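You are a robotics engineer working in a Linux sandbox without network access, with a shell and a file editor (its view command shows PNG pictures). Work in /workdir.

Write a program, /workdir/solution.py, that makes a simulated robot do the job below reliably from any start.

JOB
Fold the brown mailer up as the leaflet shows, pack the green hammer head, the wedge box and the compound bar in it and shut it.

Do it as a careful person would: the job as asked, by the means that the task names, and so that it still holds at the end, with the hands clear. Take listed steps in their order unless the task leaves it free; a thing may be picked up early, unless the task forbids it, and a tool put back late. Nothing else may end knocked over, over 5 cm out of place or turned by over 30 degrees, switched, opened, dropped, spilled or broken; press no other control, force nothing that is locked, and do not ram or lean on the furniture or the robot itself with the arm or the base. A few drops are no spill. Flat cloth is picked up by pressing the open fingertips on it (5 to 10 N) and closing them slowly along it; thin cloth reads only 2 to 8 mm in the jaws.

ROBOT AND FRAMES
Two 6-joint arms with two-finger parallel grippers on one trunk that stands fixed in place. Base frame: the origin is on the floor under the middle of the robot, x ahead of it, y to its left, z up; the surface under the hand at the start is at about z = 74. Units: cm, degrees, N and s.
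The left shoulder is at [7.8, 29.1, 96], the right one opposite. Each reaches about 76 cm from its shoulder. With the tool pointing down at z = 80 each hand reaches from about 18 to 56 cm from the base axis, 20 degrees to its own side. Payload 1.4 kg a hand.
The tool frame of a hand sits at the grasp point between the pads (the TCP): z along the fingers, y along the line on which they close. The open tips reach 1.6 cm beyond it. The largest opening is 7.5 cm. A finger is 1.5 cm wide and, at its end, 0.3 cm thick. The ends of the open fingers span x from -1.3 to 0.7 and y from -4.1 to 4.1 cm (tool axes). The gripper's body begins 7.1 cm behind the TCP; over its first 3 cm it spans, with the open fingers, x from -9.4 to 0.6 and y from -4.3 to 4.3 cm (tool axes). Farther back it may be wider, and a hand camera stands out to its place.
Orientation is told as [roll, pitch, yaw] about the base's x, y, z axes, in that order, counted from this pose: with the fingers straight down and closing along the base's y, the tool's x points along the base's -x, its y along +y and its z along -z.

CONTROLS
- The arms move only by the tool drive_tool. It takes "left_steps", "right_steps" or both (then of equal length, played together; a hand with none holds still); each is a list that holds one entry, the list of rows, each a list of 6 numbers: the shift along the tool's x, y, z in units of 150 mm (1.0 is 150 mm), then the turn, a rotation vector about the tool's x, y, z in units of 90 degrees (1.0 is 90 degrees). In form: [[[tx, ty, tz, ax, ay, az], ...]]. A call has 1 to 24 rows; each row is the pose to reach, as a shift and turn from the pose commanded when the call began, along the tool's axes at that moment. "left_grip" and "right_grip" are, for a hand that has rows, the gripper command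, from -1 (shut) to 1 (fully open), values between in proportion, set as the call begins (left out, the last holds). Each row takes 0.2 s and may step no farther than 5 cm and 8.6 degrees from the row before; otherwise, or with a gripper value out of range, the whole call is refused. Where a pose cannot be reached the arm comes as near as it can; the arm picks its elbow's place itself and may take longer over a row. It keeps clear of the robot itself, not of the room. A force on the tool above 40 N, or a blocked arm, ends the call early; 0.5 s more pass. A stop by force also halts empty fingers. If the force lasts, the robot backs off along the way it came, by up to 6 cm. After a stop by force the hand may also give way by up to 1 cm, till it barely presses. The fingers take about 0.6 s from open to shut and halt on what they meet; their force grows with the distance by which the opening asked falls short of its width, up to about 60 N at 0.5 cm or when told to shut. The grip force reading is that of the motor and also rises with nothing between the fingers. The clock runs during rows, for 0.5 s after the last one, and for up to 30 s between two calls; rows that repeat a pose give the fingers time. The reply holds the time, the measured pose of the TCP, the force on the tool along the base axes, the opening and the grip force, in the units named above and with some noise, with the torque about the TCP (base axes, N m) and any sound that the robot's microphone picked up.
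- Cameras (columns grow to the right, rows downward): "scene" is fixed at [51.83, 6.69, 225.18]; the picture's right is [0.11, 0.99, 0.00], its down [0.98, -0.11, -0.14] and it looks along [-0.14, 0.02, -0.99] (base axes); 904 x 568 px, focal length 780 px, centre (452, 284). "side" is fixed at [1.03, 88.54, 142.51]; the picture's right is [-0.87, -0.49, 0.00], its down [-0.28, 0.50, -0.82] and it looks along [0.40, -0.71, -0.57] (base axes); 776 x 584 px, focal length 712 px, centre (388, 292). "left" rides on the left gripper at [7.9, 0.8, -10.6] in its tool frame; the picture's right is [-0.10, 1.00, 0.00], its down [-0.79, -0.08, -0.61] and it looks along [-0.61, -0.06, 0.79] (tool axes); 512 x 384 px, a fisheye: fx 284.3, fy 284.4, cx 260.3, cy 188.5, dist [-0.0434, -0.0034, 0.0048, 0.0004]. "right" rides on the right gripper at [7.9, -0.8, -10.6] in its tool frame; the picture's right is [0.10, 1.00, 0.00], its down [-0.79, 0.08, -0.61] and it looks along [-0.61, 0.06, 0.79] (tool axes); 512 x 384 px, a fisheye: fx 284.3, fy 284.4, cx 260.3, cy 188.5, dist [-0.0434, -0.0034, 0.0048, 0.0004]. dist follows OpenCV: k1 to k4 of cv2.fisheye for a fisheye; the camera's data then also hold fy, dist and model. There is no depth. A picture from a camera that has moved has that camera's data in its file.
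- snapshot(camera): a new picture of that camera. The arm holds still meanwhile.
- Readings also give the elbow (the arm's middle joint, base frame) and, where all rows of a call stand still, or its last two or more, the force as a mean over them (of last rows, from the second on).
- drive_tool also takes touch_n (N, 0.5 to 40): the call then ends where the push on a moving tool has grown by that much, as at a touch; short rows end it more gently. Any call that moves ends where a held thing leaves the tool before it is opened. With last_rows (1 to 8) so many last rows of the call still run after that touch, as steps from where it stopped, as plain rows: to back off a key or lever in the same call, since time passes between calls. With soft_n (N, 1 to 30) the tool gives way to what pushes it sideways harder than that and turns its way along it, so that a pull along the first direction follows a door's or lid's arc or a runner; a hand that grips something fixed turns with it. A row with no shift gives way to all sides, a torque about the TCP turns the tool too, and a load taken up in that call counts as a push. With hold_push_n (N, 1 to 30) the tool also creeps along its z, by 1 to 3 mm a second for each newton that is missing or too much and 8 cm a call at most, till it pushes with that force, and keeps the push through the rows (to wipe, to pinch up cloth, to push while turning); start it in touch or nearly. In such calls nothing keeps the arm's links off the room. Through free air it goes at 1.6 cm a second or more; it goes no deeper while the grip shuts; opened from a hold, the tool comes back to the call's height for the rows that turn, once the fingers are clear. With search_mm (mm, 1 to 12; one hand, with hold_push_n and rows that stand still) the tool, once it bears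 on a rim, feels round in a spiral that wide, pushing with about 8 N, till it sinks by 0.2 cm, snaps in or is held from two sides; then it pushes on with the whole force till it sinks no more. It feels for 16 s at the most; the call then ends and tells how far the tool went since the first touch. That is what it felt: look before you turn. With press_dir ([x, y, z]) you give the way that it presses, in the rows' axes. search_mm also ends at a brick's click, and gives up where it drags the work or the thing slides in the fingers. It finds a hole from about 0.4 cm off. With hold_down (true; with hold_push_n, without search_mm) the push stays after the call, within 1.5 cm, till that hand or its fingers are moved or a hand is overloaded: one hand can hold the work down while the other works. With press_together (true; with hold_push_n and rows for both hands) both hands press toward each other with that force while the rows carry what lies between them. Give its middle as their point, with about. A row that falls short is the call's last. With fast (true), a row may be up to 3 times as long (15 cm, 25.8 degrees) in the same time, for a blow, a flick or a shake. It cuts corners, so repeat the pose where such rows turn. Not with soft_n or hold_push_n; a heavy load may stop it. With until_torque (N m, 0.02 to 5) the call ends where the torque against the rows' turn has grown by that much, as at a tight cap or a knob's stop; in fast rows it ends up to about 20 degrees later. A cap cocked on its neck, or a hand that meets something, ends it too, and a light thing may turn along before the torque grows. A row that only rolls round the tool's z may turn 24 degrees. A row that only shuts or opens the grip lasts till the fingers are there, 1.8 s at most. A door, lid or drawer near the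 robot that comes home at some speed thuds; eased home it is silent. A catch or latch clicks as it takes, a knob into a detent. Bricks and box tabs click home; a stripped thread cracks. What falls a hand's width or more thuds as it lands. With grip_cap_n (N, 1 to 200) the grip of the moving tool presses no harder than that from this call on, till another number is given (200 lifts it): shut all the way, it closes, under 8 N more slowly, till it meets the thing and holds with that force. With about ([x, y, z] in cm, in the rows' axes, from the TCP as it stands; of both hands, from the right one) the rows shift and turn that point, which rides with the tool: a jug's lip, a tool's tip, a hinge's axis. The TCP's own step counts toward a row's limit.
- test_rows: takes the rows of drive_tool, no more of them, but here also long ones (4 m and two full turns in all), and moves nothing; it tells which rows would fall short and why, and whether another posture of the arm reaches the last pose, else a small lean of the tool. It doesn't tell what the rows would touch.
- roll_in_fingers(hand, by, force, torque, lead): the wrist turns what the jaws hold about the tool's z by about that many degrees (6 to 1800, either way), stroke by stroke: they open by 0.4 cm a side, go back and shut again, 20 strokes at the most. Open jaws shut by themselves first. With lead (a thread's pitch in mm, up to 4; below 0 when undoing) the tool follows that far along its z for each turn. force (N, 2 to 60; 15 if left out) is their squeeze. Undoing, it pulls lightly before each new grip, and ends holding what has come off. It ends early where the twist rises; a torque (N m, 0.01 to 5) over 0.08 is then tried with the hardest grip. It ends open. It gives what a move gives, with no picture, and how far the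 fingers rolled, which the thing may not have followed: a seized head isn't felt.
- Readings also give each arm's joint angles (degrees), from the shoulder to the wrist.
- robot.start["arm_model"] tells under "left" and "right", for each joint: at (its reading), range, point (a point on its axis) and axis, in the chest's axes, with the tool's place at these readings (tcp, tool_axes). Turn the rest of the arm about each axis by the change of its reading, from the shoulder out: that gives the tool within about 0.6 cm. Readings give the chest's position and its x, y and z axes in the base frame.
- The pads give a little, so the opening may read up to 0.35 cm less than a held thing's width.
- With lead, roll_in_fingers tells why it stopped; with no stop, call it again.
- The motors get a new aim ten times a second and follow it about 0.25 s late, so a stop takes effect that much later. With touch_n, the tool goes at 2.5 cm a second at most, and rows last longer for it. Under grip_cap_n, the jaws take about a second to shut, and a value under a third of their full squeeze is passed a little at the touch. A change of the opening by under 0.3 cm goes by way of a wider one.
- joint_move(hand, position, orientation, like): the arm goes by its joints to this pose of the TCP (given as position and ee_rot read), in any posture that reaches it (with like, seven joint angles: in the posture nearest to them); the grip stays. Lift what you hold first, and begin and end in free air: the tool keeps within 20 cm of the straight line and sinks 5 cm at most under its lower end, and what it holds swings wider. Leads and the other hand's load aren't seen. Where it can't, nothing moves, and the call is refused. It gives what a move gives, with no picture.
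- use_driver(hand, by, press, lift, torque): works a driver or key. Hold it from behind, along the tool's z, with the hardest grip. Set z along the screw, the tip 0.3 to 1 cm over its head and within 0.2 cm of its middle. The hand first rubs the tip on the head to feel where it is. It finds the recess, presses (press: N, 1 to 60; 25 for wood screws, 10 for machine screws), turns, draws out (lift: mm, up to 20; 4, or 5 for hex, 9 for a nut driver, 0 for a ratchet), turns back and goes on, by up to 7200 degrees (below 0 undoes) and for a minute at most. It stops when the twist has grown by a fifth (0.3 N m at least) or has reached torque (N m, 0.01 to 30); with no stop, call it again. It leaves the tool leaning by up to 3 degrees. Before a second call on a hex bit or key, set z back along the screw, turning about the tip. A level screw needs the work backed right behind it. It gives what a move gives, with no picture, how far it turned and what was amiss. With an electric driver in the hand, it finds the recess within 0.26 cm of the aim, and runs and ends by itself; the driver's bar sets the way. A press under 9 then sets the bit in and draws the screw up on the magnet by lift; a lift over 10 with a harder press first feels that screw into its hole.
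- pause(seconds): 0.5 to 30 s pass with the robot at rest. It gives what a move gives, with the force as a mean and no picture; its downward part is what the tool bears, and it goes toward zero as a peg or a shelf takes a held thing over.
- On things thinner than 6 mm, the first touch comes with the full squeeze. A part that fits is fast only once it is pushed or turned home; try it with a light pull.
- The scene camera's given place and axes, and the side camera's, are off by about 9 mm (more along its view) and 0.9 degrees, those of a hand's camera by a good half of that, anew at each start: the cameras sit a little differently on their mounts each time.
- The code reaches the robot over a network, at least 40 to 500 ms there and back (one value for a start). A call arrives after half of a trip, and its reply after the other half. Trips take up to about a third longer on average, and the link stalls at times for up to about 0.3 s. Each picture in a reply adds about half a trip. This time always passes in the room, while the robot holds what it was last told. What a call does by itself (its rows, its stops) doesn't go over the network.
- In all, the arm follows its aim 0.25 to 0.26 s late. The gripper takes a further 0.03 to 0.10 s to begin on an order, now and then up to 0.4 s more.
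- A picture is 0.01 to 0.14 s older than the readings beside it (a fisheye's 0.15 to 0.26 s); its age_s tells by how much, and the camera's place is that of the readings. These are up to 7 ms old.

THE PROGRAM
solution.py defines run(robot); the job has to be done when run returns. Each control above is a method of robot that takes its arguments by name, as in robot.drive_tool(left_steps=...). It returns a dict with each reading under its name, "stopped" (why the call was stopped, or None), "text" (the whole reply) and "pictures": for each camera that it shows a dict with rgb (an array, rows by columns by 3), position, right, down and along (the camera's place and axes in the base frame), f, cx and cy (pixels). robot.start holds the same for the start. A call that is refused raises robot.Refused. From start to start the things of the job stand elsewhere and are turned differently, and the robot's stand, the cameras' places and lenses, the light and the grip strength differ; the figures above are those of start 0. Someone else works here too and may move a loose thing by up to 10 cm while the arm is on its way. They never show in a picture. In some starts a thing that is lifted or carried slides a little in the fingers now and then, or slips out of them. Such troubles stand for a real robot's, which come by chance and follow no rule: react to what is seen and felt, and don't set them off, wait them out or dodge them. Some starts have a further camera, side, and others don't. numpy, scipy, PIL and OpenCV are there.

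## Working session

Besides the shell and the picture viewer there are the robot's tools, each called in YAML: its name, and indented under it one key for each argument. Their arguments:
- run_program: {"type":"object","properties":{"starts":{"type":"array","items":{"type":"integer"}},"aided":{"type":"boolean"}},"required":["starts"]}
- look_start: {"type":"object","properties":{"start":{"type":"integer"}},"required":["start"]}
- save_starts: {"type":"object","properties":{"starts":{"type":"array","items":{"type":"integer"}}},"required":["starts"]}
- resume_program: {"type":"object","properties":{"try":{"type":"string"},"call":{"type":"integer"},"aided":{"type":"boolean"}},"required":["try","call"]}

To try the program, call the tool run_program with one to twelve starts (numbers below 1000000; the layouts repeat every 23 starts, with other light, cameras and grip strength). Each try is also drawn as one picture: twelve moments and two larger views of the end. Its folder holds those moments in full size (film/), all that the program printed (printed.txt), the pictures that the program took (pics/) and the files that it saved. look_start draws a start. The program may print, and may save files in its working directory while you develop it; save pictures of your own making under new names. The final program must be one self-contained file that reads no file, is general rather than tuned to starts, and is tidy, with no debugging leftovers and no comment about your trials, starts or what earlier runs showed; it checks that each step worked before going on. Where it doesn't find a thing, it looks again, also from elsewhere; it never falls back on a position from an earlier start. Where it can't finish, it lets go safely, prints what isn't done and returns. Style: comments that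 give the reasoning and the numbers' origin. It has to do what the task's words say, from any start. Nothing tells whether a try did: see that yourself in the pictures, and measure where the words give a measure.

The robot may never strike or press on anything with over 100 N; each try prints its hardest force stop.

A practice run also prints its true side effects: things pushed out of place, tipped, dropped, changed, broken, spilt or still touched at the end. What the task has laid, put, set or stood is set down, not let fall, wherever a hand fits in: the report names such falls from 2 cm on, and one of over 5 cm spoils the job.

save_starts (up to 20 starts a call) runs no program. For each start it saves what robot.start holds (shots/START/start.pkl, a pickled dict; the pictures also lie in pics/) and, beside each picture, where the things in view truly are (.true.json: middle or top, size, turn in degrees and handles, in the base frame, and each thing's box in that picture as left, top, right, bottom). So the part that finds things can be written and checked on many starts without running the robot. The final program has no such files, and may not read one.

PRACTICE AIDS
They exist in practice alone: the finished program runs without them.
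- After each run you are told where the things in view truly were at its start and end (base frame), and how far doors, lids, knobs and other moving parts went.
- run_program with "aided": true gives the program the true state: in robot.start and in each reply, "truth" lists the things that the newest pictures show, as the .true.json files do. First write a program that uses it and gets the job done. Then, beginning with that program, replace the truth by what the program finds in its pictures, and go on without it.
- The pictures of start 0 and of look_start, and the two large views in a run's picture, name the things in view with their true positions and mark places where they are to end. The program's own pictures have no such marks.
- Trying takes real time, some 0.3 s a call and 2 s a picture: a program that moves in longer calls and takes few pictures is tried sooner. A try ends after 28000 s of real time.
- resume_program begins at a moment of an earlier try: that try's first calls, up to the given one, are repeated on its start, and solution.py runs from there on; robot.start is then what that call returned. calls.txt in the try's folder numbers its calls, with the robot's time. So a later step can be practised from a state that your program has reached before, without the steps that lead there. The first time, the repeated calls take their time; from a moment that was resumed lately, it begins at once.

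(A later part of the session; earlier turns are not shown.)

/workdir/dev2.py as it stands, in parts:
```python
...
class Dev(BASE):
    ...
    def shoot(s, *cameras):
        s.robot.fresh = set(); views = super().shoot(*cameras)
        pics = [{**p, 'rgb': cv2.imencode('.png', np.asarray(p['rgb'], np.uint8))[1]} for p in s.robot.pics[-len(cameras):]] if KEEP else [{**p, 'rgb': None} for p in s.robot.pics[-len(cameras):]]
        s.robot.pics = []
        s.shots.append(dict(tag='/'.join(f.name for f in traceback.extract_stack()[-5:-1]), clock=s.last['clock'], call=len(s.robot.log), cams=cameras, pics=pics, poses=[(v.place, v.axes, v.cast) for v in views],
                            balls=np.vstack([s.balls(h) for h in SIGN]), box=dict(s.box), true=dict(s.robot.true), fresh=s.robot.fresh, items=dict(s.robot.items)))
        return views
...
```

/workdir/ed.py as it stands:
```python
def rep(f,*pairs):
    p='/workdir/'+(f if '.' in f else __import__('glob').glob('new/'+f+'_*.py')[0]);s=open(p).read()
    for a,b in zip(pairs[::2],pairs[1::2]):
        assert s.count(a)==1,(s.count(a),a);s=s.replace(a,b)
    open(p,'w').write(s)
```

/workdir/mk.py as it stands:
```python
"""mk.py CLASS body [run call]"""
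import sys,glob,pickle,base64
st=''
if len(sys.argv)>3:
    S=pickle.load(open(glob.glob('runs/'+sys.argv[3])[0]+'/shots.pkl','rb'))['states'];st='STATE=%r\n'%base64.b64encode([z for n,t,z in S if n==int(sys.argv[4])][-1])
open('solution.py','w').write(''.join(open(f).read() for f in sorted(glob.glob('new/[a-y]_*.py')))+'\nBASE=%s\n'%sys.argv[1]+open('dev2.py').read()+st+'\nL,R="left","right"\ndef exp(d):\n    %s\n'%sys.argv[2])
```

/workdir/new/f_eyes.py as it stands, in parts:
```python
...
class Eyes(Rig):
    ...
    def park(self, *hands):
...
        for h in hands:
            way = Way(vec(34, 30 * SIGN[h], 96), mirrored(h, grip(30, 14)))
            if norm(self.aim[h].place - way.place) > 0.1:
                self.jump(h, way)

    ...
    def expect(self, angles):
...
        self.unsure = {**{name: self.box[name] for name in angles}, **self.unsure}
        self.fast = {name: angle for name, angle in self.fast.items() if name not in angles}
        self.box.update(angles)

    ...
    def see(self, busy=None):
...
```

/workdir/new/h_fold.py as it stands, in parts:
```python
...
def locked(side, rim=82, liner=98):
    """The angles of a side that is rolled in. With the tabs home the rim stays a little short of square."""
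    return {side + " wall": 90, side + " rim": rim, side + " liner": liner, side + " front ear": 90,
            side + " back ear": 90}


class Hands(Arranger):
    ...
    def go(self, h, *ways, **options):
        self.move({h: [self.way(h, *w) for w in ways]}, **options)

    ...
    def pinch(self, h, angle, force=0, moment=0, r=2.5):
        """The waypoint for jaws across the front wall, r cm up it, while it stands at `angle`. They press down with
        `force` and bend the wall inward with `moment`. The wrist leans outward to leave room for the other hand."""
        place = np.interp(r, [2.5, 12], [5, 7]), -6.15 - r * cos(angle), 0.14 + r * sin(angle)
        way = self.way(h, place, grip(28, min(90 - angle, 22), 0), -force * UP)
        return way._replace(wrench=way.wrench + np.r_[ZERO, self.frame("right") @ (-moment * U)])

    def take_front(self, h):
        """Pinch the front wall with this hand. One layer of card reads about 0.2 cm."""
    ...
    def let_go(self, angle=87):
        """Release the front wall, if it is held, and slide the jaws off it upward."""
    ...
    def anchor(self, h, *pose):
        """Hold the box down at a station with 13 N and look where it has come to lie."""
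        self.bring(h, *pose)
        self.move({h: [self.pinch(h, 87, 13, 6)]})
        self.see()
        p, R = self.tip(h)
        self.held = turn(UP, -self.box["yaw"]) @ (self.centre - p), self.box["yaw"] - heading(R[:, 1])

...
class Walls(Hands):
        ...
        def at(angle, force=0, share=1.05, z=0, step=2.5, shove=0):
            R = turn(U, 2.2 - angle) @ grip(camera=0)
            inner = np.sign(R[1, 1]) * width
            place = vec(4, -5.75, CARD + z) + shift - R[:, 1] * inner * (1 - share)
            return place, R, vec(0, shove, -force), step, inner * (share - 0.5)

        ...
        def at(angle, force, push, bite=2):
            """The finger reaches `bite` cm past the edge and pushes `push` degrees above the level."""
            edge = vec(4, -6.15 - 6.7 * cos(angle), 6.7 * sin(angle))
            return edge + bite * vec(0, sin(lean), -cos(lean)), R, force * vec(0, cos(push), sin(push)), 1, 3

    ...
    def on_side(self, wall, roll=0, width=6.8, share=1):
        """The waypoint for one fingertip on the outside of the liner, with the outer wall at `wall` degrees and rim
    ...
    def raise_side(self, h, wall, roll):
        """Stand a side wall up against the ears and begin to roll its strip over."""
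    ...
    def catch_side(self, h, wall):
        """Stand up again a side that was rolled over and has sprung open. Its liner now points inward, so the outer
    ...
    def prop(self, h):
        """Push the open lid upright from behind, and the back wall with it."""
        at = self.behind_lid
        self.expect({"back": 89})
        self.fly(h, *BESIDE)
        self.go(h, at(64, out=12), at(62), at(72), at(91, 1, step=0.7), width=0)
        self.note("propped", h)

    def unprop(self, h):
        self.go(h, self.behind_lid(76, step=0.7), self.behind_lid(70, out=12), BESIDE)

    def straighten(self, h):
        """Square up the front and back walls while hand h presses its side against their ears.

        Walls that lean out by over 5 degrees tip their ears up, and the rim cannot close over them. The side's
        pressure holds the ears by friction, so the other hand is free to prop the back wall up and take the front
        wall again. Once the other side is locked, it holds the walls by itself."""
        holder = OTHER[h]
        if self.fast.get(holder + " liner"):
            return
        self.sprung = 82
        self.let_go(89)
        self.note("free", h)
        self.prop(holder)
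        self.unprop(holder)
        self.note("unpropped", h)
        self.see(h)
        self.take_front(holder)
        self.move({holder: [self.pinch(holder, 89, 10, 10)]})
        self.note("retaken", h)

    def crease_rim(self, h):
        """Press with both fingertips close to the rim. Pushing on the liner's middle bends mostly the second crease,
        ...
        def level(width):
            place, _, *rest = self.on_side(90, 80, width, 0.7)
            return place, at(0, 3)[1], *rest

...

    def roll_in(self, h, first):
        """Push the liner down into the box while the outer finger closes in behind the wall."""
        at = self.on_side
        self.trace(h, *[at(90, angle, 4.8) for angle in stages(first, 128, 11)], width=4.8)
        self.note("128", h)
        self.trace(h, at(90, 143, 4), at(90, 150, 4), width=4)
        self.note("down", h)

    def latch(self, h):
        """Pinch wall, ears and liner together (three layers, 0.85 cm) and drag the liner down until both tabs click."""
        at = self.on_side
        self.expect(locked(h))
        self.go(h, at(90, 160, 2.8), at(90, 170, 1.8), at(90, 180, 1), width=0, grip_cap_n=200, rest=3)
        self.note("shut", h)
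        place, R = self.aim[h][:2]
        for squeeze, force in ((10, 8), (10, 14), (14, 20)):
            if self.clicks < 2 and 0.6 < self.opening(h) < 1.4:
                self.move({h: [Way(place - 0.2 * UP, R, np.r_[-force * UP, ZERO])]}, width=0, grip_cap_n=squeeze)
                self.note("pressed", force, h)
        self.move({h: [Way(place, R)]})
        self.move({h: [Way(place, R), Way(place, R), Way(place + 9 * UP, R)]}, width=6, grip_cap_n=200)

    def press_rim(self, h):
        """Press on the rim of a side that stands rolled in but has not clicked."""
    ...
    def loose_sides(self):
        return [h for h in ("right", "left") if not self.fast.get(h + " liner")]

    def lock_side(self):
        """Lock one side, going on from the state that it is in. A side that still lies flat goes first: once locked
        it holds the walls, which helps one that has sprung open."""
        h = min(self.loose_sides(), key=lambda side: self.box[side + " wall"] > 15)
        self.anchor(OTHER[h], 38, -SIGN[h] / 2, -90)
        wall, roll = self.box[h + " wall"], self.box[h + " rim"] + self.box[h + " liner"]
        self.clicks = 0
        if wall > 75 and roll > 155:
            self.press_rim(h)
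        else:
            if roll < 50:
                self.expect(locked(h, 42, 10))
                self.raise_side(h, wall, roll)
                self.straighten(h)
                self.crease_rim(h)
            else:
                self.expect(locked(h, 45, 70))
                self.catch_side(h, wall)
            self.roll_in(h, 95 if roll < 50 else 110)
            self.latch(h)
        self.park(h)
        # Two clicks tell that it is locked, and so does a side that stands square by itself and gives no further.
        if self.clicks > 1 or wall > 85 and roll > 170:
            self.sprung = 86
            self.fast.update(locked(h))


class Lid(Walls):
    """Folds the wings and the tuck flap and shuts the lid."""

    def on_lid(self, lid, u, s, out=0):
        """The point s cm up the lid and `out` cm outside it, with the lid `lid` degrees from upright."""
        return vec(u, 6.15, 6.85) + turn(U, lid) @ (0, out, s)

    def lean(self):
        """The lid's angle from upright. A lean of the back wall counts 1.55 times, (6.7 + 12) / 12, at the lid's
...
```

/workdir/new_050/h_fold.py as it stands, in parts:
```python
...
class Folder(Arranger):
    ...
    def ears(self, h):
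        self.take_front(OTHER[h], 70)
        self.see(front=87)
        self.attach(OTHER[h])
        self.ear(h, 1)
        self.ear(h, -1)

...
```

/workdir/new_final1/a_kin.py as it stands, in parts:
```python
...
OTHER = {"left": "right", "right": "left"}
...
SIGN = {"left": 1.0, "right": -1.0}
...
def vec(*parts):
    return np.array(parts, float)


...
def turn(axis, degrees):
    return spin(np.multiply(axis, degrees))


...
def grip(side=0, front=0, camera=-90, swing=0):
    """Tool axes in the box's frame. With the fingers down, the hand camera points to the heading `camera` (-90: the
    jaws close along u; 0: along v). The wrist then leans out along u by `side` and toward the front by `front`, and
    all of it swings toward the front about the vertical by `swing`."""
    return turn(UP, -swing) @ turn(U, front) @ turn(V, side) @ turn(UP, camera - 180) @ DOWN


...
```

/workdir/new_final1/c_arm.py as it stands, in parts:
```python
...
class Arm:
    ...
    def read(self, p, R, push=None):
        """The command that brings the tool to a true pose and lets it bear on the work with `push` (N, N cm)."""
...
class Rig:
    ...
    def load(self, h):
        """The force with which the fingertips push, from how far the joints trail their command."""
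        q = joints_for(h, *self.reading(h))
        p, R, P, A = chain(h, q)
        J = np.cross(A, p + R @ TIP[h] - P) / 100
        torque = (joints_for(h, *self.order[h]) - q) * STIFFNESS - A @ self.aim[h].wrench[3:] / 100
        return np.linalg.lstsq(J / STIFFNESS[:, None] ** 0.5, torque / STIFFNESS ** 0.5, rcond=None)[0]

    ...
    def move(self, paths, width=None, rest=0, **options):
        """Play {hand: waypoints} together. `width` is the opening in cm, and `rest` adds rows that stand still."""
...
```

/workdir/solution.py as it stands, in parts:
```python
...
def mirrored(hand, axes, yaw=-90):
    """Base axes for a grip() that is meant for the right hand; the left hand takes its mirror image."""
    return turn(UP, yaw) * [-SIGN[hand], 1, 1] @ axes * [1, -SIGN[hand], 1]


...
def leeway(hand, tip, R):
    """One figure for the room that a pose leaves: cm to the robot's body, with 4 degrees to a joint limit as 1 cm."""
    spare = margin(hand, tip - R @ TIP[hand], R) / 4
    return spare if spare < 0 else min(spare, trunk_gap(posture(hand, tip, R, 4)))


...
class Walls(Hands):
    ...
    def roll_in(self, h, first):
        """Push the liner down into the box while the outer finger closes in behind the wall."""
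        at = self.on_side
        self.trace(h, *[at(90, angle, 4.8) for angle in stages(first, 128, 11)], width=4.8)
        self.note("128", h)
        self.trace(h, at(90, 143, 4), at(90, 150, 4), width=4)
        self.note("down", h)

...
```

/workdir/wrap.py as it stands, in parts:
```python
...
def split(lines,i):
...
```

```bash
cd /workdir && cut -c1-170 runs/083_start2002/notes.txt | grep -v stale; echo; for f in runs/07[0-9]_start*/notes.txt; do awk -v f=$f '/^  two/{t=$0; sub(/\|.*/,"",t)} /crease 18/{c=$0; sub(/\|.*/,"",c); k=0} /heard: click/{k=1} /pressed/{if(k==1){n=$2;k=2}} /SEE/{if(c!=""){print substr(f,6,12), t, c, (k==2?n:(k==1?"early":"NO")); c=""}}' $f; done | head -80
```

```text
  SEE 0 0.91 | t401 37.9 0.6 -90 fr=86 ba=70 Rfe=81 Rbe=75 Lfe=80 Lbe=76
  under [-0.1  0.1  0.2] 0.01 | t408  fr=82 Lw=3
  up [ 0.4 -0.  -0.1] 6.78 | t415  fr=87 Rfe=89 Rbe=88 Rw=87 Rr=7 Rl=6 Lw=1
  half [-0.2  0.2  0.2] 6.8 | t419  Rbe=95 Rw=90 Rr=40 Rl=14
  free [-0.2  0.2  0.3] 6.79 | t423  fr=81
  propped [-0.2  0.1  0.3] 0.0 | t429  ba=90 Rbe=90 Rr=43 Rl=10
  unpropped [-0.2  0.3  0.4] 6.79 | t434  ba=85
  SEE 8 0.94 | t436 37.5 1.2 -87
  retaken [-0.3  0.4  0.4] 6.79 | t446  fr=89
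  two [-1.2  0.5  1.1] 2.48 | t448  Rr=54
  crease 9 [-1.7  0.6  0.3] 2.54 | t450  Rr=63 Rl=19
  crease 14 [-1.7  0.6  0.4] 2.53 | t452  ba=83 Rbe=92 Rr=71
  crease 18 [-1.7  0.7  0.4] 2.54 | t453 
  back [-0.8  0.6  0.4] 2.48 | t455  Rl=16
  level [0.  0.6 0.8] 6.03 | t458  Rbe=89 Rr=84 Rl=23
  128 [-0.6  0.8  0.6] 4.83 | t461  Rr=92 Rl=44
  down [-0.4  1.1  0.7] 4.07 | t464  ba=85 Rl=61
  shut [-0.3  0.8  0.2] 0.85 | t466  Rr=70 Rl=110
  pressed 8 [-0.3  0.8  0.1] 0.87 | t468 
   >> heard: click, click
  pressed 14 [-0.3  0.9  0.3] 0.88 | t470  Rr=80 Rl=100
  SEE 22 0.93 | t476 37.7 1.2 -87

073_start22/   two [-1.3  0.7  1.1] 2.51    crease 18 [-1.5  0.9  0.5] 2.49  8
074_start1/n   two [-0.9  0.4  1.2] 2.43    crease 18 [-1.3  0.6  0.3] 2.49  8
074_start1/n   two [-0.8  0.4  0.9] 2.47    crease 18 [-1.1  0.6  0.2] 2.47  14
074_start10/   two [-1.2  0.4  1.2] 2.43    crease 18 [-1.6  1.2  2.6] 2.49  NO
074_start10/   two [-0.8  0.3  1. ] 2.52    crease 18 [-1.2  0.4  0.2] 2.55  14
074_start12/   two [-0.9  0.6  1.2] 2.44    crease 18 [-1.3  0.8  0.4] 2.45  8
074_start12/   two [-0.7  0.4  1. ] 2.43    crease 18 [-1.1  0.5  0. ] 2.48  8
074_start19/   two [-0.9  0.5  1.2] 2.5    crease 18 [-1.4  0.7  0.2] 2.49  14
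074_start19/   two [-0.9  0.4  1.1] 2.5    crease 18 [-1.3  0.5  0.2] 2.52  14
074_start2/n   two [-0.8  0.6  1. ] 2.45    crease 18 [-1.2  0.7  0.3] 2.47  14
074_start2/n   two [-0.8  0.5  0.9] 2.44    crease 18 [-1.   0.7  0.2] 2.46  14
074_start22/   two [-1.4  0.6  1.2] 2.5    crease 18 [-1.8  2.2  3.3] 2.53  14
074_start22/   two [-0.7  0.5  1. ] 2.5    crease 18 [-1.1  0.5  0.2] 2.51  14
074_start4/n   two [-1.1  0.5  1.1] 2.44    crease 18 [-1.5  0.6  0.2] 2.47  14
074_start4/n   two [-1.   0.3  1. ] 2.44    crease 18 [-1.3  0.5  0.5] 2.47  14
074_start5/n   two [-0.7  0.4  1. ] 2.51    crease 18 [-1.1  0.7  0.1] 2.54  14
074_start5/n   two [-0.7  0.4  1. ] 2.44    crease 18 [-1.   0.6  0.2] 2.47  8
079_start22/   two [-1.4  0.4  1.2] 2.43    crease 18 [-1.7  0.5  0.5] 2.45  14
```

```bash
cd /workdir && cat > /tmp/e1.py <<'EOF'
from ed import rep
rep('h', '''            return (8.6, -1, 7.1), grip(lean) @ turn(V, -25), vec(-2.5, 0, -force), 1, -1.25
''', '''            return (8.6, -1, 7.1), grip(lean) @ turn(V, -25), vec(-2.5, 0, -force), 1, -0.7
''', '''        self.go(h, at(9, 18))
''', '''        self.go(h, self.on_side(90, 64, 1.4), width=1.4)
        self.note("narrow", h)
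        self.go(h, at(9, 18))
''', '''        self.go(h, level(2.5))
''', '''        self.go(h, level(1.4))
''')
EOF
PYTHONPATH=. python3 /tmp/e1.py; cat >> dev2.py <<'EOF'
def peek2(d, *tags):
    note = d.note
    def f(*a):
        if str(a[0]).split()[0] in tags: d.shoot(*d.fixed, *SIGN)
        note(*a)
    d.note = f
EOF
python3 mk.py Folder "peek2(d,'narrow','crease','back','level','128','down','shut','pressed'); d.lock_side(); d.see(); d.lock_side(); d.see()" 082_start2002 359
```

```text
(no output)
```

resume_program:
  try: "082_start2002"
  call: 359
  aided: true

```text
start 2002: the program ran to its end; ended at 554 s after 198 calls; force stops 0; side effects: post box front is still touched; picture: runs/084_start2002/film.png
truly, at the start (base frame, cm): brown mailer middle [46.7, -17.4, 74.1], turned -21.0 degrees; green hammer head middle [33.3, 12.6, 75.1], turned -33.0 degrees; brown mailer inside top [46.9, -17.0, 74.3], turned -21.0 degrees; wedge box middle [31.7, -34.7, 74.9], turned 81.0 degrees; compound bar middle [39.8, -48.7, 74.9], turned -13.0 degrees; brown mailer left inner wall middle [27.1, -10.0, 74.1], turned to 0.0 degrees (shut 90.0, open 0.0); brown mailer left wall top middle [30.4, -11.2, 74.1], turned to 0.0 degrees (shut 90.0, open 0.0); brown mailer left back ear middle [38.1, -4.1, 74.1], turned to 0.0 degrees (shut 90.0, open 0.0); brown mailer left outer wall middle [33.9, -12.5, 74.1], turned to 0.0 degrees (shut 90.0, open 0.0); brown mailer front wall middle [43.4, -26.2, 74.1], turned to 0.0 degrees (shut 90.0, open 0.0); brown mailer left lid wing middle [42.4, 4.5, 74.1], turned to 0.0 degrees (shut 90.0, open 0.0); brown mailer left front ear middle [31.5, -21.6, 74.1], turned to -0.0 degrees (shut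 90.0, open 0.0); brown mailer right front ear middle [55.4, -30.6, 74.1], turned to -0.0 degrees (shut 90.0, open 0.0); brown mailer back wall middle [50.1, -8.4, 74.1], turned to -0.0 degrees (shut 90.0, open 0.0); brown mailer lid middle [53.4, 0.3, 74.1], turned to -0.0 degrees (shut 90.0, open 0.0); brown mailer right outer wall middle [59.5, -22.2, 74.1], turned to 0.0 degrees (shut 90.0, open 0.0)
truly, at the end (base frame, cm): brown mailer middle [37.1, -0.7, 74.3], turned -95.0 degrees; green hammer head middle [38.9, 45.7, 75.1], turned 116.0 degrees; brown mailer inside top [37.5, -0.8, 74.4], turned -95.0 degrees; wedge box middle [52.0, -46.2, 74.9], turned 160.0 degrees; compound bar middle [39.8, -48.7, 74.9], turned -13.0 degrees; brown mailer front wall middle [30.9, -0.2, 77.6], turned to 88.6 degrees (shut 90.0, open 0.0); brown mailer right inner wall middle [36.2, -10.4, 77.7], turned to 99.0 degrees (shut 90.0, open 0.0); brown mailer right outer wall middle [36.1, -11.1, 77.5], turned to 89.6 degrees (shut 90.0, open 0.0); brown mailer right wall top middle [36.2, -10.8, 80.9], turned to 80.3 degrees (shut 90.0, open 0.0); brown mailer right back ear middle [39.8, -11.1, 77.6], turned to 89.5 degrees (shut 90.0, open 0.0); brown mailer back wall middle [43.4, -1.4, 77.6], turned to 85.9 degrees (shut 90.0, open 0.0); brown mailer left front ear middle [34.5, 10.0, 77.7], turned to 80.0 degrees (shut 90.0, open 0.0); brown mailer right lid wing middle [42.9, -13.2, 86.9], turned to 1.3 degrees (shut 90.0, open 0.0); brown mailer lid middle [44.0, -1.5, 87.0], turned to 0.7 degrees (shut 90.0, open 0.0); brown mailer left back ear middle [41.7, 9.5, 77.8], turned to 75.9 degrees (shut 90.0, open 0.0); brown mailer left outer wall middle [38.3, 12.8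, 75.3], turned to 14.3 degrees (shut 90.0, open 0.0)
truly, parts that move: brown mailer left inner wall turns from 90 (shut) to 0 (open) degrees: 0 at the start, 0 to 13.5 on the way, 1.6 at the end; brown mailer left wall top turns from 90 (shut) to 0 (open) degrees: 0 at the start, 0 to 158 on the way, 93.7 at the end; brown mailer left back ear turns from 90 (shut) to 0 (open) degrees: 0 at the start, 0 to 98.7 on the way, 75.9 at the end; brown mailer left outer wall turns from 90 (shut) to 0 (open) degrees: 0 at the start, -9.9 to 90.4 on the way, 14.3 at the end; brown mailer front wall turns from 90 (shut) to 0 (open) degrees: 0 at the start, 0 to 88.9 on the way, 88.6 at the end; brown mailer left lid wing turns from 90 (shut) to 0 (open) degrees: 0 at the start, 0 to 1.4 on the way, 1.3 at the end; brown mailer left front ear turns from 90 (shut) to 0 (open) degrees: -0 at the start, -0 to 99.1 on the way, 80 at the end; brown mailer right front ear turns from 90 (shut) to 0 (open) degrees: -0 at the start, -0 to 90.8 on the way, 89.5 at the end
  SEE 27 0.87 !Rl 87.8 !Lfe 87.3 !Lbe 87.9 | t554 37.1 -0.7 -95 Lfe=80 Lbe=76 Lw=14
```

```bash
cd /workdir && cut -c1-170 runs/084_start2002/notes.txt | grep -v -E "stale|under|free|propped|  up"
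```

```text
  SEE 0 0.9 | t400 38.1 0.6 -90 fr=86 ba=70 Rfe=81 Rbe=75 Lfe=80 Lbe=76
  half [-0.2  0.2  0.2] 6.8 | t416 
  SEE 1 0.95 | t430 37.6 1.4 -87 fr=81 ba=85 Rfe=91 Rbe=90 Rw=90 Rr=42 Rl=10
  retaken [-0.4  0.4  0.5] 6.79 | t439 
  two [-1.6  0.7  1.2] 2.5 | t440 
  narrow [-1.5  0.6  1. ] 1.39 | t442  fr=89 Rr=57
  crease 9 [-0.9  0.7 -0.2] 1.4 | t444  Rr=69 Rl=6
  crease 14 [-0.8  0.7  0.1] 1.4 | t446  Rr=88
  crease 18 [-0.8  0.8  0.3] 1.39 | t447  Rr=93
  back [-0.4  0.7  0. ] 1.39 | t449  Rr=78
  level [0.1 0.8 0.7] 6.07 | t452  Rw=86 Rr=82 Rl=26
  128 [-0.4  0.9  0.6] 4.79 | t455  Rw=88 Rr=87 Rl=49
  down [-0.3  1.2  0.7] 3.98 | t458  Rr=90 Rl=66
  shut [-0.3  1.  -0.3] 0.83 | t461  Rw=90 Rr=76 Rl=105
  pressed 8 [-0.3  1.1 -0.3] 0.93 | t463  Rr=80 Rl=101
  pressed 14 [-0.3  1.2  0.2] 0.95 | t465 
  pressed 20 [-0.4  1.3  1. ] 0.95 | t467 
  SEE 14 0.93 | t473 37.6 1.4 -87
  SEE 15 0.92 | t479 37.6 1.4 -86
  SEE 16 0.69 | t489 38 0.2 -89
  half [-0.2  0.2  0.3] 6.78 | t504 
  SEE 17 0.86 | t518 36.9 -0.7 -95 Lfe=90 Lbe=90 Lw=90 Lr=42 Ll=9
  retaken [-0.4  0.3  0.4] 6.77 | t527 
  two [-0.7  0.6  1. ] 2.52 | t528 
  narrow [-1.2  0.5  1. ] 1.42 | t529  Lr=58
  crease 9 [-0.5  0.5  0.1] 1.43 | t531  Lr=89 Ll=6
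  crease 14 [-0.4  0.6  0.2] 1.43 | t533  Lr=92
  crease 18 [-0.5  0.6  0.3] 1.42 | t535  Lr=97
  back [-0.3  0.6  0.4] 1.43 | t537  Lr=86
  level [-3.3  0.5  1.5] 6.04 | t539  Lfe=80 Lbe=77 Lw=21 Lr=118
  128 [-3.6  0.6  1.1] 4.95 | t543  Lfe=82 Lbe=83 Lw=13 Lr=129 Ll=2
  down [-1.5  1.2  0.9] 4.07 | t546  Lfe=99 Lbe=99 Lw=0 Lr=157 Ll=7
  shut [-0.7  0.9 -1.1] 1.57 | t548  Lfe=90 Lbe=91 Lw=-10
  SEE 27 0.87 !Rl 87.8 !Lfe 87.3 !Lbe 87.9 | t554 37.1 -0.7 -95 Lfe=80 Lbe=76 Lw=14
```

```bash
cd /workdir && python3 - <<'EOF'
import pickle
L=pickle.load(open('runs/084_start2002/log.pkl','rb'))
for i,(n,kw,r) in enumerate(L):
    if 'click' in r['text'] or 'heard' in r['text']: print(i,n,r['text'][-200:])
for i,(n,kw,r) in enumerate(L):
    if 459<r.get('clock',0)<468: print(i,n,r['clock'],{k:v for k,v in kw.items() if 'steps' not in k}, r.get('right_gripper_width'), r.get('right_grip_force'), [k for k in r if k not in L[0][2]])
print(L[85][2]['text'])
L=pickle.load(open('runs/083_start2002/log.pkl','rb'))
for i,(n,kw,r) in enumerate(L):
    if 'click' in r['text'] or 'heard' in r['text']: print(i,n,r['text'][-200:], list(r))
EOF
grep -n "def shoot" -A16 new/f_eyes.py
```

```text
75 drive_tool 460.7 {'grip_cap_n': 200, 'right_grip': -1.0} 0.83 53.9 ['left_mean force', 'right_mean force', "right joints allow a turn about the tool's z of"]
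80 drive_tool 463.4 {'grip_cap_n': 10, 'right_grip': -1.0} 0.93 10.5 ["right joints allow a turn about the tool's z of"]
85 drive_tool 465.0 {'grip_cap_n': 10, 'right_grip': -1.0} 0.95 11.8 ["right joints allow a turn about the tool's z of"]
90 drive_tool 466.6 {'grip_cap_n': 14, 'right_grip': -1.0} 0.95 12.5 ["right joints allow a turn about the tool's z of"]
clock: 465.0
left_position: [30.91, 7.34, 77.98]
left_ee_rot: [-1.1, -28.4, -86.5]
left_ft_force: [-1.8, 0.2, 12.2]
left_moment: [-0.02, -0.12, -0.03]
left_gripper_width: 0.23
left_grip_force: 54.2
left_joint angles: [36.7, 22.2, 0.0, 129.6, 9.9, 68.0, -46.5]
left_elbow: [15.49, 22.85, 120.77]
right_position: [35.28, -8.58, 76.73]
right_ee_rot: [-0.4, -23.1, 3.7]
right_ft_force: [-1.6, -0.5, 16.6]
right_moment: [0.08, -0.07, 0.04]
right_gripper_width: 0.95
right_grip_force: 11.8
right_joint angles: [38.6, 28.6, 0.0, 122.1, 10.2, 103.4, 32.8]
right_elbow: [17.26, -20.98, 119.3]
right joints allow a turn about the tool's z of: [80.0, -160.0]
chest position: [-0.02, -0.02, 96.0]
chest axes: [[1.0, 0.0, 0.0004], [0.0, 1.0, 0.0], [-0.0004, 0.0, 1.0]]
121 drive_tool  119.15]
right joints allow a turn about the tool's z of: [80.0, -160.0]
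chest position: [-0.02, -0.02, 96.0]
chest axes: [[1.0, 0.0, 0.0003], [0.0, 1.0, 0.0], [-0.0003, 0.0, 1.0]]
heard: click, click ['stopped', 'text', 'clock', 'left_position', 'left_ee_rot', 'left_ft_force', 'left_moment', 'left_gripper_width', 'left_grip_force', 'left_joint angles', 'left_elbow', 'right_position', 'right_ee_rot', 'right_ft_force', 'right_moment', 'right_gripper_width', 'right_grip_force', 'right_joint angles', 'right_elbow', "right joints allow a turn about the tool's z of", 'chest position', 'chest axes', 'heard', 'truth']
53:    def shoot(self, *cameras):
54-        replies = {name: self.robot.snapshot(camera=name) for name in cameras}
55-        self.clicks += sum(reply["text"].count("click") for reply in replies.values())
56-        views = [View(name, reply["pictures"][name], self.cast[name]) for name, reply in replies.items()]
57-        for view in views:
58-            self.locate(view)
59-            view.hide(np.vstack([self.balls(h) for h in SIGN]))
60-        return views
61-
62-    def park(self, *hands):
63-        """Take hands up and to their sides, from where their cameras see the middle of the bench."""
64-        for h in hands:
65-            way = Way(vec(34, 30 * SIGN[h], 96), mirrored(h, grip(30, 14)))
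66-            if norm(self.aim[h].place - way.place) > 0.1:
67-                self.jump(h, way)
68-
69-    def glance(self, h, x, y, z, *lean):
```

```bash
cd /workdir && cat > /tmp/e1.py <<'EOF'
from ed import rep
rep('h', '''        def level(width):
            place, _, *rest = self.on_side(90, 80, width, 0.7)
            return place, at(0, 3)[1], *rest

''', '', '''        self.go(h, level(1.4))
''', '''        self.go(h, at(7, -12))
''', '''        self.go(h, level(6), self.on_side(90, 95, 6), width=6)
''', '''        place, _, *rest = self.on_side(90, 90, 6)
        self.go(h, (place, at(0, -12)[1], *rest), self.on_side(90, 100, 6), width=6)
''', 'self.roll_in(h, 95 if roll < 50 else 110)', 'self.roll_in(h, 100 if roll < 50 else 110)')
EOF
PYTHONPATH=. python3 /tmp/e1.py; 
python3 mk.py Folder "peek2(d,'back','level','128','shut'); d.lock_side(); d.see(); d.lock_side(); d.see()" 082_start2002 359
python3 - <<'EOF'
from solution import *
for h in SIGN:
    for lean in (10,0,-12,-20):
        print(h,lean,[round(leeway(h,vec(x-1,SIGN[h]*8,81),mirrored(h,grip(lean)@turn(V,-25))),1) for x in (36,38,40)])
EOF
```

```text
left 10 [3.4, 5.4, 7.4]
left 0 [3.4, 5.4, 7.4]
left -12 [3.4, 5.4, 7.4]
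left -20 [3.4, 5.4, 7.4]
right 10 [3.3, 5.3, 7.3]
right 0 [3.3, 5.3, 7.3]
right -12 [3.3, 5.3, 7.3]
right -20 [3.3, 5.3, 7.3]
```

resume_program:
  try: "082_start2002"
  call: 359
  aided: true

```text
start 2002: the program ran to its end; ended at 520 s after 130 calls; force stops 0; side effects: post box front is still touched; picture: runs/085_start2002/film.png
truly, at the start (base frame, cm): brown mailer middle [46.7, -17.4, 74.1], turned -21.0 degrees; green hammer head middle [33.3, 12.6, 75.1], turned -33.0 degrees; brown mailer inside top [46.9, -17.0, 74.3], turned -21.0 degrees; wedge box middle [31.7, -34.7, 74.9], turned 81.0 degrees; compound bar middle [39.8, -48.7, 74.9], turned -13.0 degrees; brown mailer left inner wall middle [27.1, -10.0, 74.1], turned to 0.0 degrees (shut 90.0, open 0.0); brown mailer left wall top middle [30.4, -11.2, 74.1], turned to 0.0 degrees (shut 90.0, open 0.0); brown mailer left back ear middle [38.1, -4.1, 74.1], turned to 0.0 degrees (shut 90.0, open 0.0); brown mailer left outer wall middle [33.9, -12.5, 74.1], turned to 0.0 degrees (shut 90.0, open 0.0); brown mailer front wall middle [43.4, -26.2, 74.1], turned to 0.0 degrees (shut 90.0, open 0.0); brown mailer left lid wing middle [42.4, 4.5, 74.1], turned to 0.0 degrees (shut 90.0, open 0.0); brown mailer left front ear middle [31.5, -21.6, 74.1], turned to -0.0 degrees (shut 90.0, open 0.0); brown mailer right front ear middle [55.4, -30.6, 74.1], turned to -0.0 degrees (shut 90.0, open 0.0); brown mailer back wall middle [50.1, -8.4, 74.1], turned to -0.0 degrees (shut 90.0, open 0.0); brown mailer lid middle [53.4, 0.3, 74.1], turned to -0.0 degrees (shut 90.0, open 0.0); brown mailer right outer wall middle [59.5, -22.2, 74.1], turned to 0.0 degrees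 (shut 90.0, open 0.0)
truly, at the end (base frame, cm): brown mailer middle [37.7, -0.4, 74.1], turned -90.0 degrees; green hammer head middle [38.9, 45.7, 75.1], turned 116.0 degrees; brown mailer inside top [38.1, -0.4, 74.3], turned -90.0 degrees; wedge box middle [52.0, -46.2, 74.9], turned 160.0 degrees; compound bar middle [39.8, -48.7, 74.9], turned -13.0 degrees; brown mailer right front ear middle [34.2, -10.4, 77.5], turned to 89.5 degrees (shut 90.0, open 0.0); brown mailer front wall middle [31.4, -0.4, 77.5], turned to 87.1 degrees (shut 90.0, open 0.0); brown mailer right inner wall middle [37.7, -10.1, 77.7], turned to 99.1 degrees (shut 90.0, open 0.0); brown mailer right outer wall middle [37.7, -10.8, 77.5], turned to 89.6 degrees (shut 90.0, open 0.0); brown mailer right wall top middle [37.7, -10.4, 80.9], turned to 80.2 degrees (shut 90.0, open 0.0); brown mailer right back ear middle [41.4, -10.4, 77.6], turned to 89.5 degrees (shut 90.0, open 0.0); brown mailer back wall middle [44.1, -0.4, 77.5], turned to 85.8 degrees (shut 90.0, open 0.0); brown mailer left inner wall middle [37.6, 9.2, 77.7], turned to 99.2 degrees (shut 90.0, open 0.0); brown mailer right lid wing middle [44.7, -12.1, 86.9], turned to 0.1 degrees (shut 90.0, open 0.0); brown mailer lid middle [44.7, -0.4, 86.8], turned to 0.5 degrees (shut 90.0, open 0.0); brown mailer left wall top middle [37.6, 9.6, 80.9], turned to 80.1 degrees (shut 90.0, open 0.0)
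truly, parts that move: brown mailer left inner wall turns from 90 (shut) to 0 (open) degrees: 0 at the start, 0 to 110.5 on the way, 99.2 at the end; brown mailer left wall top turns from 90 (shut) to 0 (open) degrees: 0 at the start, 0 to 98.2 on the way, 80.1 at the end; brown mailer left back ear turns from 90 (shut) to 0 (open) degrees: 0 at the start, 0 to 90.1 on the way, 89.5 at the end; brown mailer left outer wall turns from 90 (shut) to 0 (open) degrees: 0 at the start, 0 to 90.4 on the way, 89.6 at the end; brown mailer front wall turns from 90 (shut) to 0 (open) degrees: 0 at the start, 0 to 88.9 on the way, 87.1 at the end; brown mailer left lid wing turns from 90 (shut) to 0 (open) degrees: 0 at the start, 0 to 1.4 on the way, 1.3 at the end; brown mailer left front ear turns from 90 (shut) to 0 (open) degrees: -0 at the start, -0 to 90.1 on the way, 89.5 at the end; brown mailer right front ear turns from 90 (shut) to 0 (open) degrees: -0 at the start, -0 to 93.4 on the way, 89.5 at the end
  SEE 13 0.92 | t519 37.7 -0.4 -90 Lr=80 Ll=99
```

```bash
cd /workdir && cut -c1-170 runs/085_start2002/notes.txt | grep -v -E "stale|under|free|propped|  up"
```

```text
  SEE 0 0.91 | t400 38.1 0.6 -89 fr=86 ba=70 Rfe=81 Rbe=75 Lfe=80 Lbe=76
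  half [-0.2  0.2  0.2] 6.8 | t416 
  SEE 1 0.79 | t429 37.6 1.3 -87 fr=81 ba=84 Rfe=91 Rbe=90 Rw=90 Rr=42 Rl=10
  retaken [-0.4  0.4  0.4] 6.79 | t439 
  two [-1.5  0.7  1.2] 2.53 | t440 
  narrow [-1.6  0.7  1.1] 1.42 | t441 
  crease 9 [-1.   0.7 -0.2] 1.43 | t442 
  crease 14 [-0.9  0.8 -0.1] 1.43 | t443 
  crease 18 [-0.9  0.8  0.1] 1.43 | t444 
  back [-0.6  0.7  0.1] 1.42 | t445  fr=89 Rr=89 Rl=13
  level [-0.2  0.9  1.2] 6.06 | t448  Rr=96 Rl=20
  128 [-0.3  0.9  0.5] 4.78 | t451  Rr=99 Rl=34
  down [-0.3  1.1  0.6] 3.97 | t454 
  shut [-0.3  0.8 -0.5] 0.86 | t456  Rr=71 Rl=110
   >> heard: click, click
  pressed 8 [-0.3  0.9 -0.5] 0.92 | t459 
  SEE 6 0.93 | t464 37.8 1.3 -87 Rr=80 Rl=99
  SEE 7 0.92 | t470 37.8 1.5 -86
  SEE 8 0.77 | t479 37.9 0.1 -89
  half [-0.2  0.3  0.4] 6.81 | t495 
  two [-0.8  0.5  1. ] 2.53 | t496 
  narrow [-1.   0.4  0.9] 1.44 | t497 
  crease 9 [-0.3  0.5  0.1] 1.44 | t498 
  crease 14 [-0.2  0.5  0.2] 1.44 | t499 
  crease 18 [-0.3  0.5  0.3] 1.44 | t500 
  back [0.1 0.5 0.3] 1.46 | t501  Lfe=90 Lbe=90 Lw=90 Lr=94 Ll=8
  level [0.5 0.5 0.9] 6.0 | t504  Ll=13
  128 [-0.5  0.6  0.5] 4.83 | t507  Lr=98 Ll=37
  down [-0.3  0.7  0.5] 4.03 | t510 
  shut [-0.1  0.6 -0.5] 0.84 | t512  Lr=70 Ll=110
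   >> heard: click, click
  pressed 8 [-0.1  0.7 -0.5] 0.95 | t514 
  SEE 13 0.92 | t519 37.7 -0.4 -90 Lr=80 Ll=99
```

```bash
cd /workdir && cat > /tmp/e1.py <<'EOF'
from ed import rep
s=open('new/h_fold.py').read()
a=s.index('    def lock_side(self):'); b=s.index('class Lid(Walls)')
rep('h', s[a:b], '''    def roll(self, h):
        return self.box[h + " rim"] + self.box[h + " liner"]

    def stands(self, h):
        """Whether a side stays rolled in by itself; one whose tabs have not caught springs back by 40 and 70 degrees."""
        return self.box[h + " wall"] > 80 and self.roll(h) > 160

    def lock_side(self):
        """Lock one side, going on from the state that it is in. A side that still lies flat goes first: once locked
        it holds the walls, which helps one that has sprung open."""
        h = min(self.loose_sides(), key=lambda side: self.box[side + " wall"] > 15)
        self.anchor(OTHER[h], 38, -SIGN[h] / 2, -90)
        wall, roll = self.box[h + " wall"], self.roll(h)
        self.clicks = 0
        if not self.stands(h):
            if roll < 50:
                self.expect(locked(h, 42, 10))
                self.raise_side(h, wall, roll)
                self.straighten(h)
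                self.crease_rim(h)
            else:
                self.expect(locked(h, 45, 70))
                self.catch_side(h, max(wall, 20))
            self.roll_in(h, 100 if roll < 50 else 110)
            self.latch(h)
            self.park(h)
        if self.clicks < 2:
            self.see()
            if not self.stands(h):
                return
            # A side that stands square and gives no further under 26 N is home, even if its clicks went unheard.
            self.press_rim(h)
            self.park(h)
        self.sprung = 86
        self.fast.update(locked(h))


''', 'at(7, -12))', 'at(6.5, -16))', 'at(0, -12)[1]', 'at(0, -16)[1]', 
'at(90, 180, 1), width=0, grip_cap_n=200, rest=3)', 'at(90, 180, 1), width=0.8, grip_cap_n=200, rest=3)')
EOF
PYTHONPATH=. python3 /tmp/e1.py; 
python3 mk.py Folder "peek2(d,'back','shut'); d.lock_side(); d.see(); d.lock_side(); d.see()" 082_start4004 387; grep -n "def see" -B2 -A32 new/f_eyes.py; grep -n "def expect" -A8 new/f_eyes.py
```

```text
215-        return found.sum() / (len(found) + 5), box
216-
217:    def see(self, busy=None):
218-        """Look at the mailer with the fixed cameras and the idle hands, and update the belief."""
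219-        idle = [h for h in SIGN if h not in (self.pincher, busy)]
220-        self.park(*idle)
221-        views = self.shoot(*(name for name in self.fixed if name in self.trusted), *idle)
222-        share, box = self.read_box(views)
223-        # A right fit finds over 0.7 of the outline and a wrong one under 0.35. In doubt, look from elsewhere too.
224-        if share < 0.6:
225-            self.expect({name: self.box[name] for name in NAMES[1:] if not self.fast.get(name)})
226-            for h in idle:
227-                views += self.glance(h, 30, 22, 100, 22, 22)
228-            self.note("again", share)
229-            share, box = self.read_box(views)
230-        require(share > 0.42, "the mailer does not look as it should")
231-        self.box, self.unsure = box, {}
196:    def expect(self, angles):
197-        """Announce the angles at which a move should leave some creases."""
198-        self.unsure = {**{name: self.box[name] for name in angles}, **self.unsure}
199-        self.fast = {name: angle for name, angle in self.fast.items() if name not in angles}
200-        self.box.update(angles)
201-
202-    def read_box(self, views):
203-        """Fit the model to the views: (share of its outline that is found, box). The coarse fit starts both from
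204-        what is expected and from how things were before, in case the move did nothing. The back wall is always in
```

resume_program:
  try: "082_start4004"
  call: 387
  aided: true

```text
start 4004: the program ran to its end; ended at 441 s after 37 calls; force stops 0; side effects: post box front is still touched; post box right roll is still touched; post box right inner is still touched; picture: runs/086_start4004/film.png
truly, at the start (base frame, cm): brown mailer middle [44.7, 27.4, 74.1], turned 124.0 degrees; green hammer head middle [39.2, 56.4, 75.1], turned 12.0 degrees; brown mailer inside top [44.3, 27.2, 74.3], turned 124.0 degrees; wedge box middle [36.9, -20.6, 74.9], turned -179.0 degrees; compound bar middle [56.5, -10.0, 74.9], turned 89.0 degrees; brown mailer right back ear middle [29.8, 32.8, 74.1], turned to 0.0 degrees (shut 90.0, open 0.0); brown mailer right lid wing middle [22.4, 26.6, 74.1], turned to 0.0 degrees (shut 90.0, open 0.0); brown mailer right outer wall middle [37.0, 38.8, 74.1], turned to 0.0 degrees (shut 90.0, open 0.0); brown mailer right wall top middle [35.0, 41.8, 74.1], turned to 0.0 degrees (shut 90.0, open 0.0); brown mailer back wall middle [36.7, 22.1, 74.1], turned to -0.0 degrees (shut 90.0, open 0.0); brown mailer right inner wall middle [33.0, 44.8, 74.1], turned to 0.0 degrees (shut 90.0, open 0.0); brown mailer left lid wing middle [35.5, 7.1, 74.1], turned to 0.0 degrees (shut 90.0, open 0.0); brown mailer lid middle [29.0, 16.9, 74.1], turned to -0.0 degrees (shut 90.0, open 0.0); brown mailer tuck flap middle [21.5, 11.9, 74.1], turned to -0.0 degrees (shut 90.0, open 0.0); brown mailer right front ear middle [45.3, 43.2, 74.1], turned to -0.0 degrees (shut 90.0, open 0.0); brown mailer left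 back ear middle [44.0, 11.6, 74.1], turned to 0.0 degrees (shut 90.0, open 0.0)
truly, at the end (base frame, cm): brown mailer middle [38.5, 1.2, 74.1], turned -87.0 degrees; green hammer head middle [39.2, 56.4, 75.1], turned 12.0 degrees; brown mailer inside top [38.9, 1.3, 74.3], turned -87.0 degrees; wedge box middle [40.7, -40.1, 74.9], turned 163.0 degrees; compound bar middle [52.7, -40.0, 74.9], turned -12.0 degrees; brown mailer right wall top middle [39.0, -8.7, 80.9], turned to 76.9 degrees (shut 90.0, open 0.0); brown mailer right inner wall middle [38.8, -5.2, 80.2], turned to 26.4 degrees (shut 90.0, open 0.0); brown mailer left front ear middle [34.4, 11.6, 77.4], turned to 78.9 degrees (shut 90.0, open 0.0); brown mailer right front ear middle [35.6, -8.9, 77.4], turned to 90.1 degrees (shut 90.0, open 0.0); brown mailer right outer wall middle [39.1, -9.0, 77.5], turned to 90.4 degrees (shut 90.0, open 0.0); brown mailer front wall middle [32.3, 0.9, 77.5], turned to 88.9 degrees (shut 90.0, open 0.0); brown mailer right back ear middle [42.9, -8.3, 77.7], turned to 95.6 degrees (shut 90.0, open 0.0); brown mailer left outer wall middle [37.8, 14.9, 74.1], turned to 0.0 degrees (shut 90.0, open 0.0); brown mailer right lid wing middle [47.0, -10.0, 86.8], turned to 0.1 degrees (shut 90.0, open 0.0); brown mailer left back ear middle [41.9, 12.1, 77.7], turned to 74.9 degrees (shut 90.0, open 0.0); brown mailer back wall middle [45.1, 1.6, 77.5], turned to 82.0 degrees (shut 90.0, open 0.0)
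truly, parts that move: brown mailer right back ear turns from 90 (shut) to 0 (open) degrees: 0 at the start, -6.5 to 145.1 on the way, 95.6 at the end; brown mailer right lid wing turns from 90 (shut) to 0 (open) degrees: 0 at the start, 0 to 0.2 on the way, 0.1 at the end; brown mailer right outer wall turns from 90 (shut) to 0 (open) degrees: 0 at the start, 0 to 90.5 on the way, 90.4 at the end; brown mailer right wall top turns from 90 (shut) to 0 (open) degrees: 0 at the start, -0.1 to 76.9 on the way, 76.9 at the end; brown mailer back wall turns from 90 (shut) to 0 (open) degrees: -0 at the start, -0.1 to 139.5 on the way, 82 at the end; brown mailer right inner wall turns from 90 (shut) to 0 (open) degrees: 0 at the start, 0 to 26.4 on the way, 26.4 at the end; brown mailer left lid wing turns from 90 (shut) to 0 (open) degrees: 0 at the start, -0.1 to 1.4 on the way, 1.4 at the end; brown mailer lid turns from 90 (shut) to 0 (open) degrees: -0 at the start, -0 to 8.9 on the way, 1.2 at the end
FAIL lock the first side Trouble('a pose was out of reach') [('lock_side', 1785), ('crease_rim', 1720), ('go', 1313), ('move', 398), ('drive', 428)]
```

```bash
cd /workdir && cut -c1-170 runs/086_start4004/notes.txt | grep -v -E "stale|under|free|propped|  up"
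```

```text
  SEE 0 0.93 | t400 38.8 0.7 -89 fr=86 ba=68 Rfe=77 Rbe=76 Lfe=79 Lbe=75
  half [-0.2  0.3  0.4] 6.8 | t415 
  SEE 1 0.94 | t428 38.5 1.2 -87 fr=81 ba=82 Rfe=90 Rbe=90 Rw=90 Rr=46 Rl=10
  retaken [-0.3  0.3  0.5] 6.8 | t436 
  two [-0.9  0.6  1.1] 2.46 | t437 
  narrow [-1.6  0.6  1.1] 1.36 | t438 
  crease 9 [-1.   0.6 -0.1] 1.36 | t438 
  crease 14 [-0.9  0.6  0. ] 1.37 | t439 
  crease 18 [-0.9  0.7  0.2] 1.36 | t440 
   >> right hand out of reach, approached as far as the arm can: row 3 (row 3: the arm would meet the other arm; short by 0.9 cm and 3.0 degrees)
FAIL lock the first side Trouble('a pose was out of reach') [('lock_side', 1785), ('crease_rim', 1720), ('go', 1313), ('move', 398), ('drive', 428)]
```

```bash
cd /workdir && cat > /tmp/e1.py <<'EOF'
from ed import rep
s=open('new/h_fold.py').read()
a=s.index('    def straighten(self, h):'); b=s.index('    def roll_in(self')
rep('h', s[a:b], '''    def straighten(self, h, *meanwhile):
        """Square up the front and back walls while hand h keeps its side against their ears.

        Walls that lean out by over 5 degrees tip their ears up, and the rim jams on them. So the other hand props
        the back wall up, `meanwhile` hand h closes the rim over that ear, and then the front wall is taken again.
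        Once the other side is locked, it holds the walls by itself."""
        holder = OTHER[h]
        if self.fast.get(holder + " liner"):
            return
        self.sprung = 82
        self.let_go(89)
        self.note("free", h)
        self.prop(holder)
        for way in meanwhile:
            self.go(h, way)
            self.note("meanwhile", h)
        self.unprop(holder)
        self.note("unpropped", h)
        self.see(h)
        self.take_front(holder)
        self.move({holder: [self.pinch(holder, 89, 10, 10)]})
        self.note("retaken", h)

    def crease_rim(self, h):
        """Press with both fingertips close to the rim. Pushing on the liner's middle bends mostly the second crease,
        but the tabs only reach the floor if the first one is square too."""

        def at(force, lean=10, width=1.4):
            """The outer finger, 1 cm inside the rim, where 13 N make the first crease yield."""
            return (8.6, -1, 7.1), grip(lean) @ turn(V, -25), vec(-2.5, 0, -force), 1, -width / 2

        def level(width):
            place, _, *rest = self.on_side(90, 80, width, 0.7)
            return place, at(0, -3)[1], *rest

        for roll, width in ((60, 2.5), (64, 1.4)):
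            self.go(h, self.on_side(90, roll, width), width=width)
            self.note("narrow", h)
        self.go(h, at(7, 18))
        self.note("crease 7", h)
        self.straighten(h, at(14), at(10))
        for force in (14, 18):
            self.go(h, at(force))
            self.note("crease", force, h)
        # The inner finger takes the liner over before the jaws part; an outer one that still bore would drag the wall.
        self.go(h, at(8, 0, 2.8), width=2.8)
        self.note("parted", h)
        self.go(h, level(2.8))
        self.note("back", h)
        self.go(h, level(6), self.on_side(90, 95, 6), width=6)
        self.note("level", h)

''', 'locked(h, 42, 10)', 'locked(h, 72, 10)', '100 if roll < 50', '95 if roll < 50')
EOF
PYTHONPATH=. python3 /tmp/e1.py; 
python3 mk.py Folder "peek2(d,'crease','meanwhile','parted','back','level','shut'); d.lock_side(); d.see(); d.lock_side(); d.see()" 082_start4004 387
```

```text
(no output)
```

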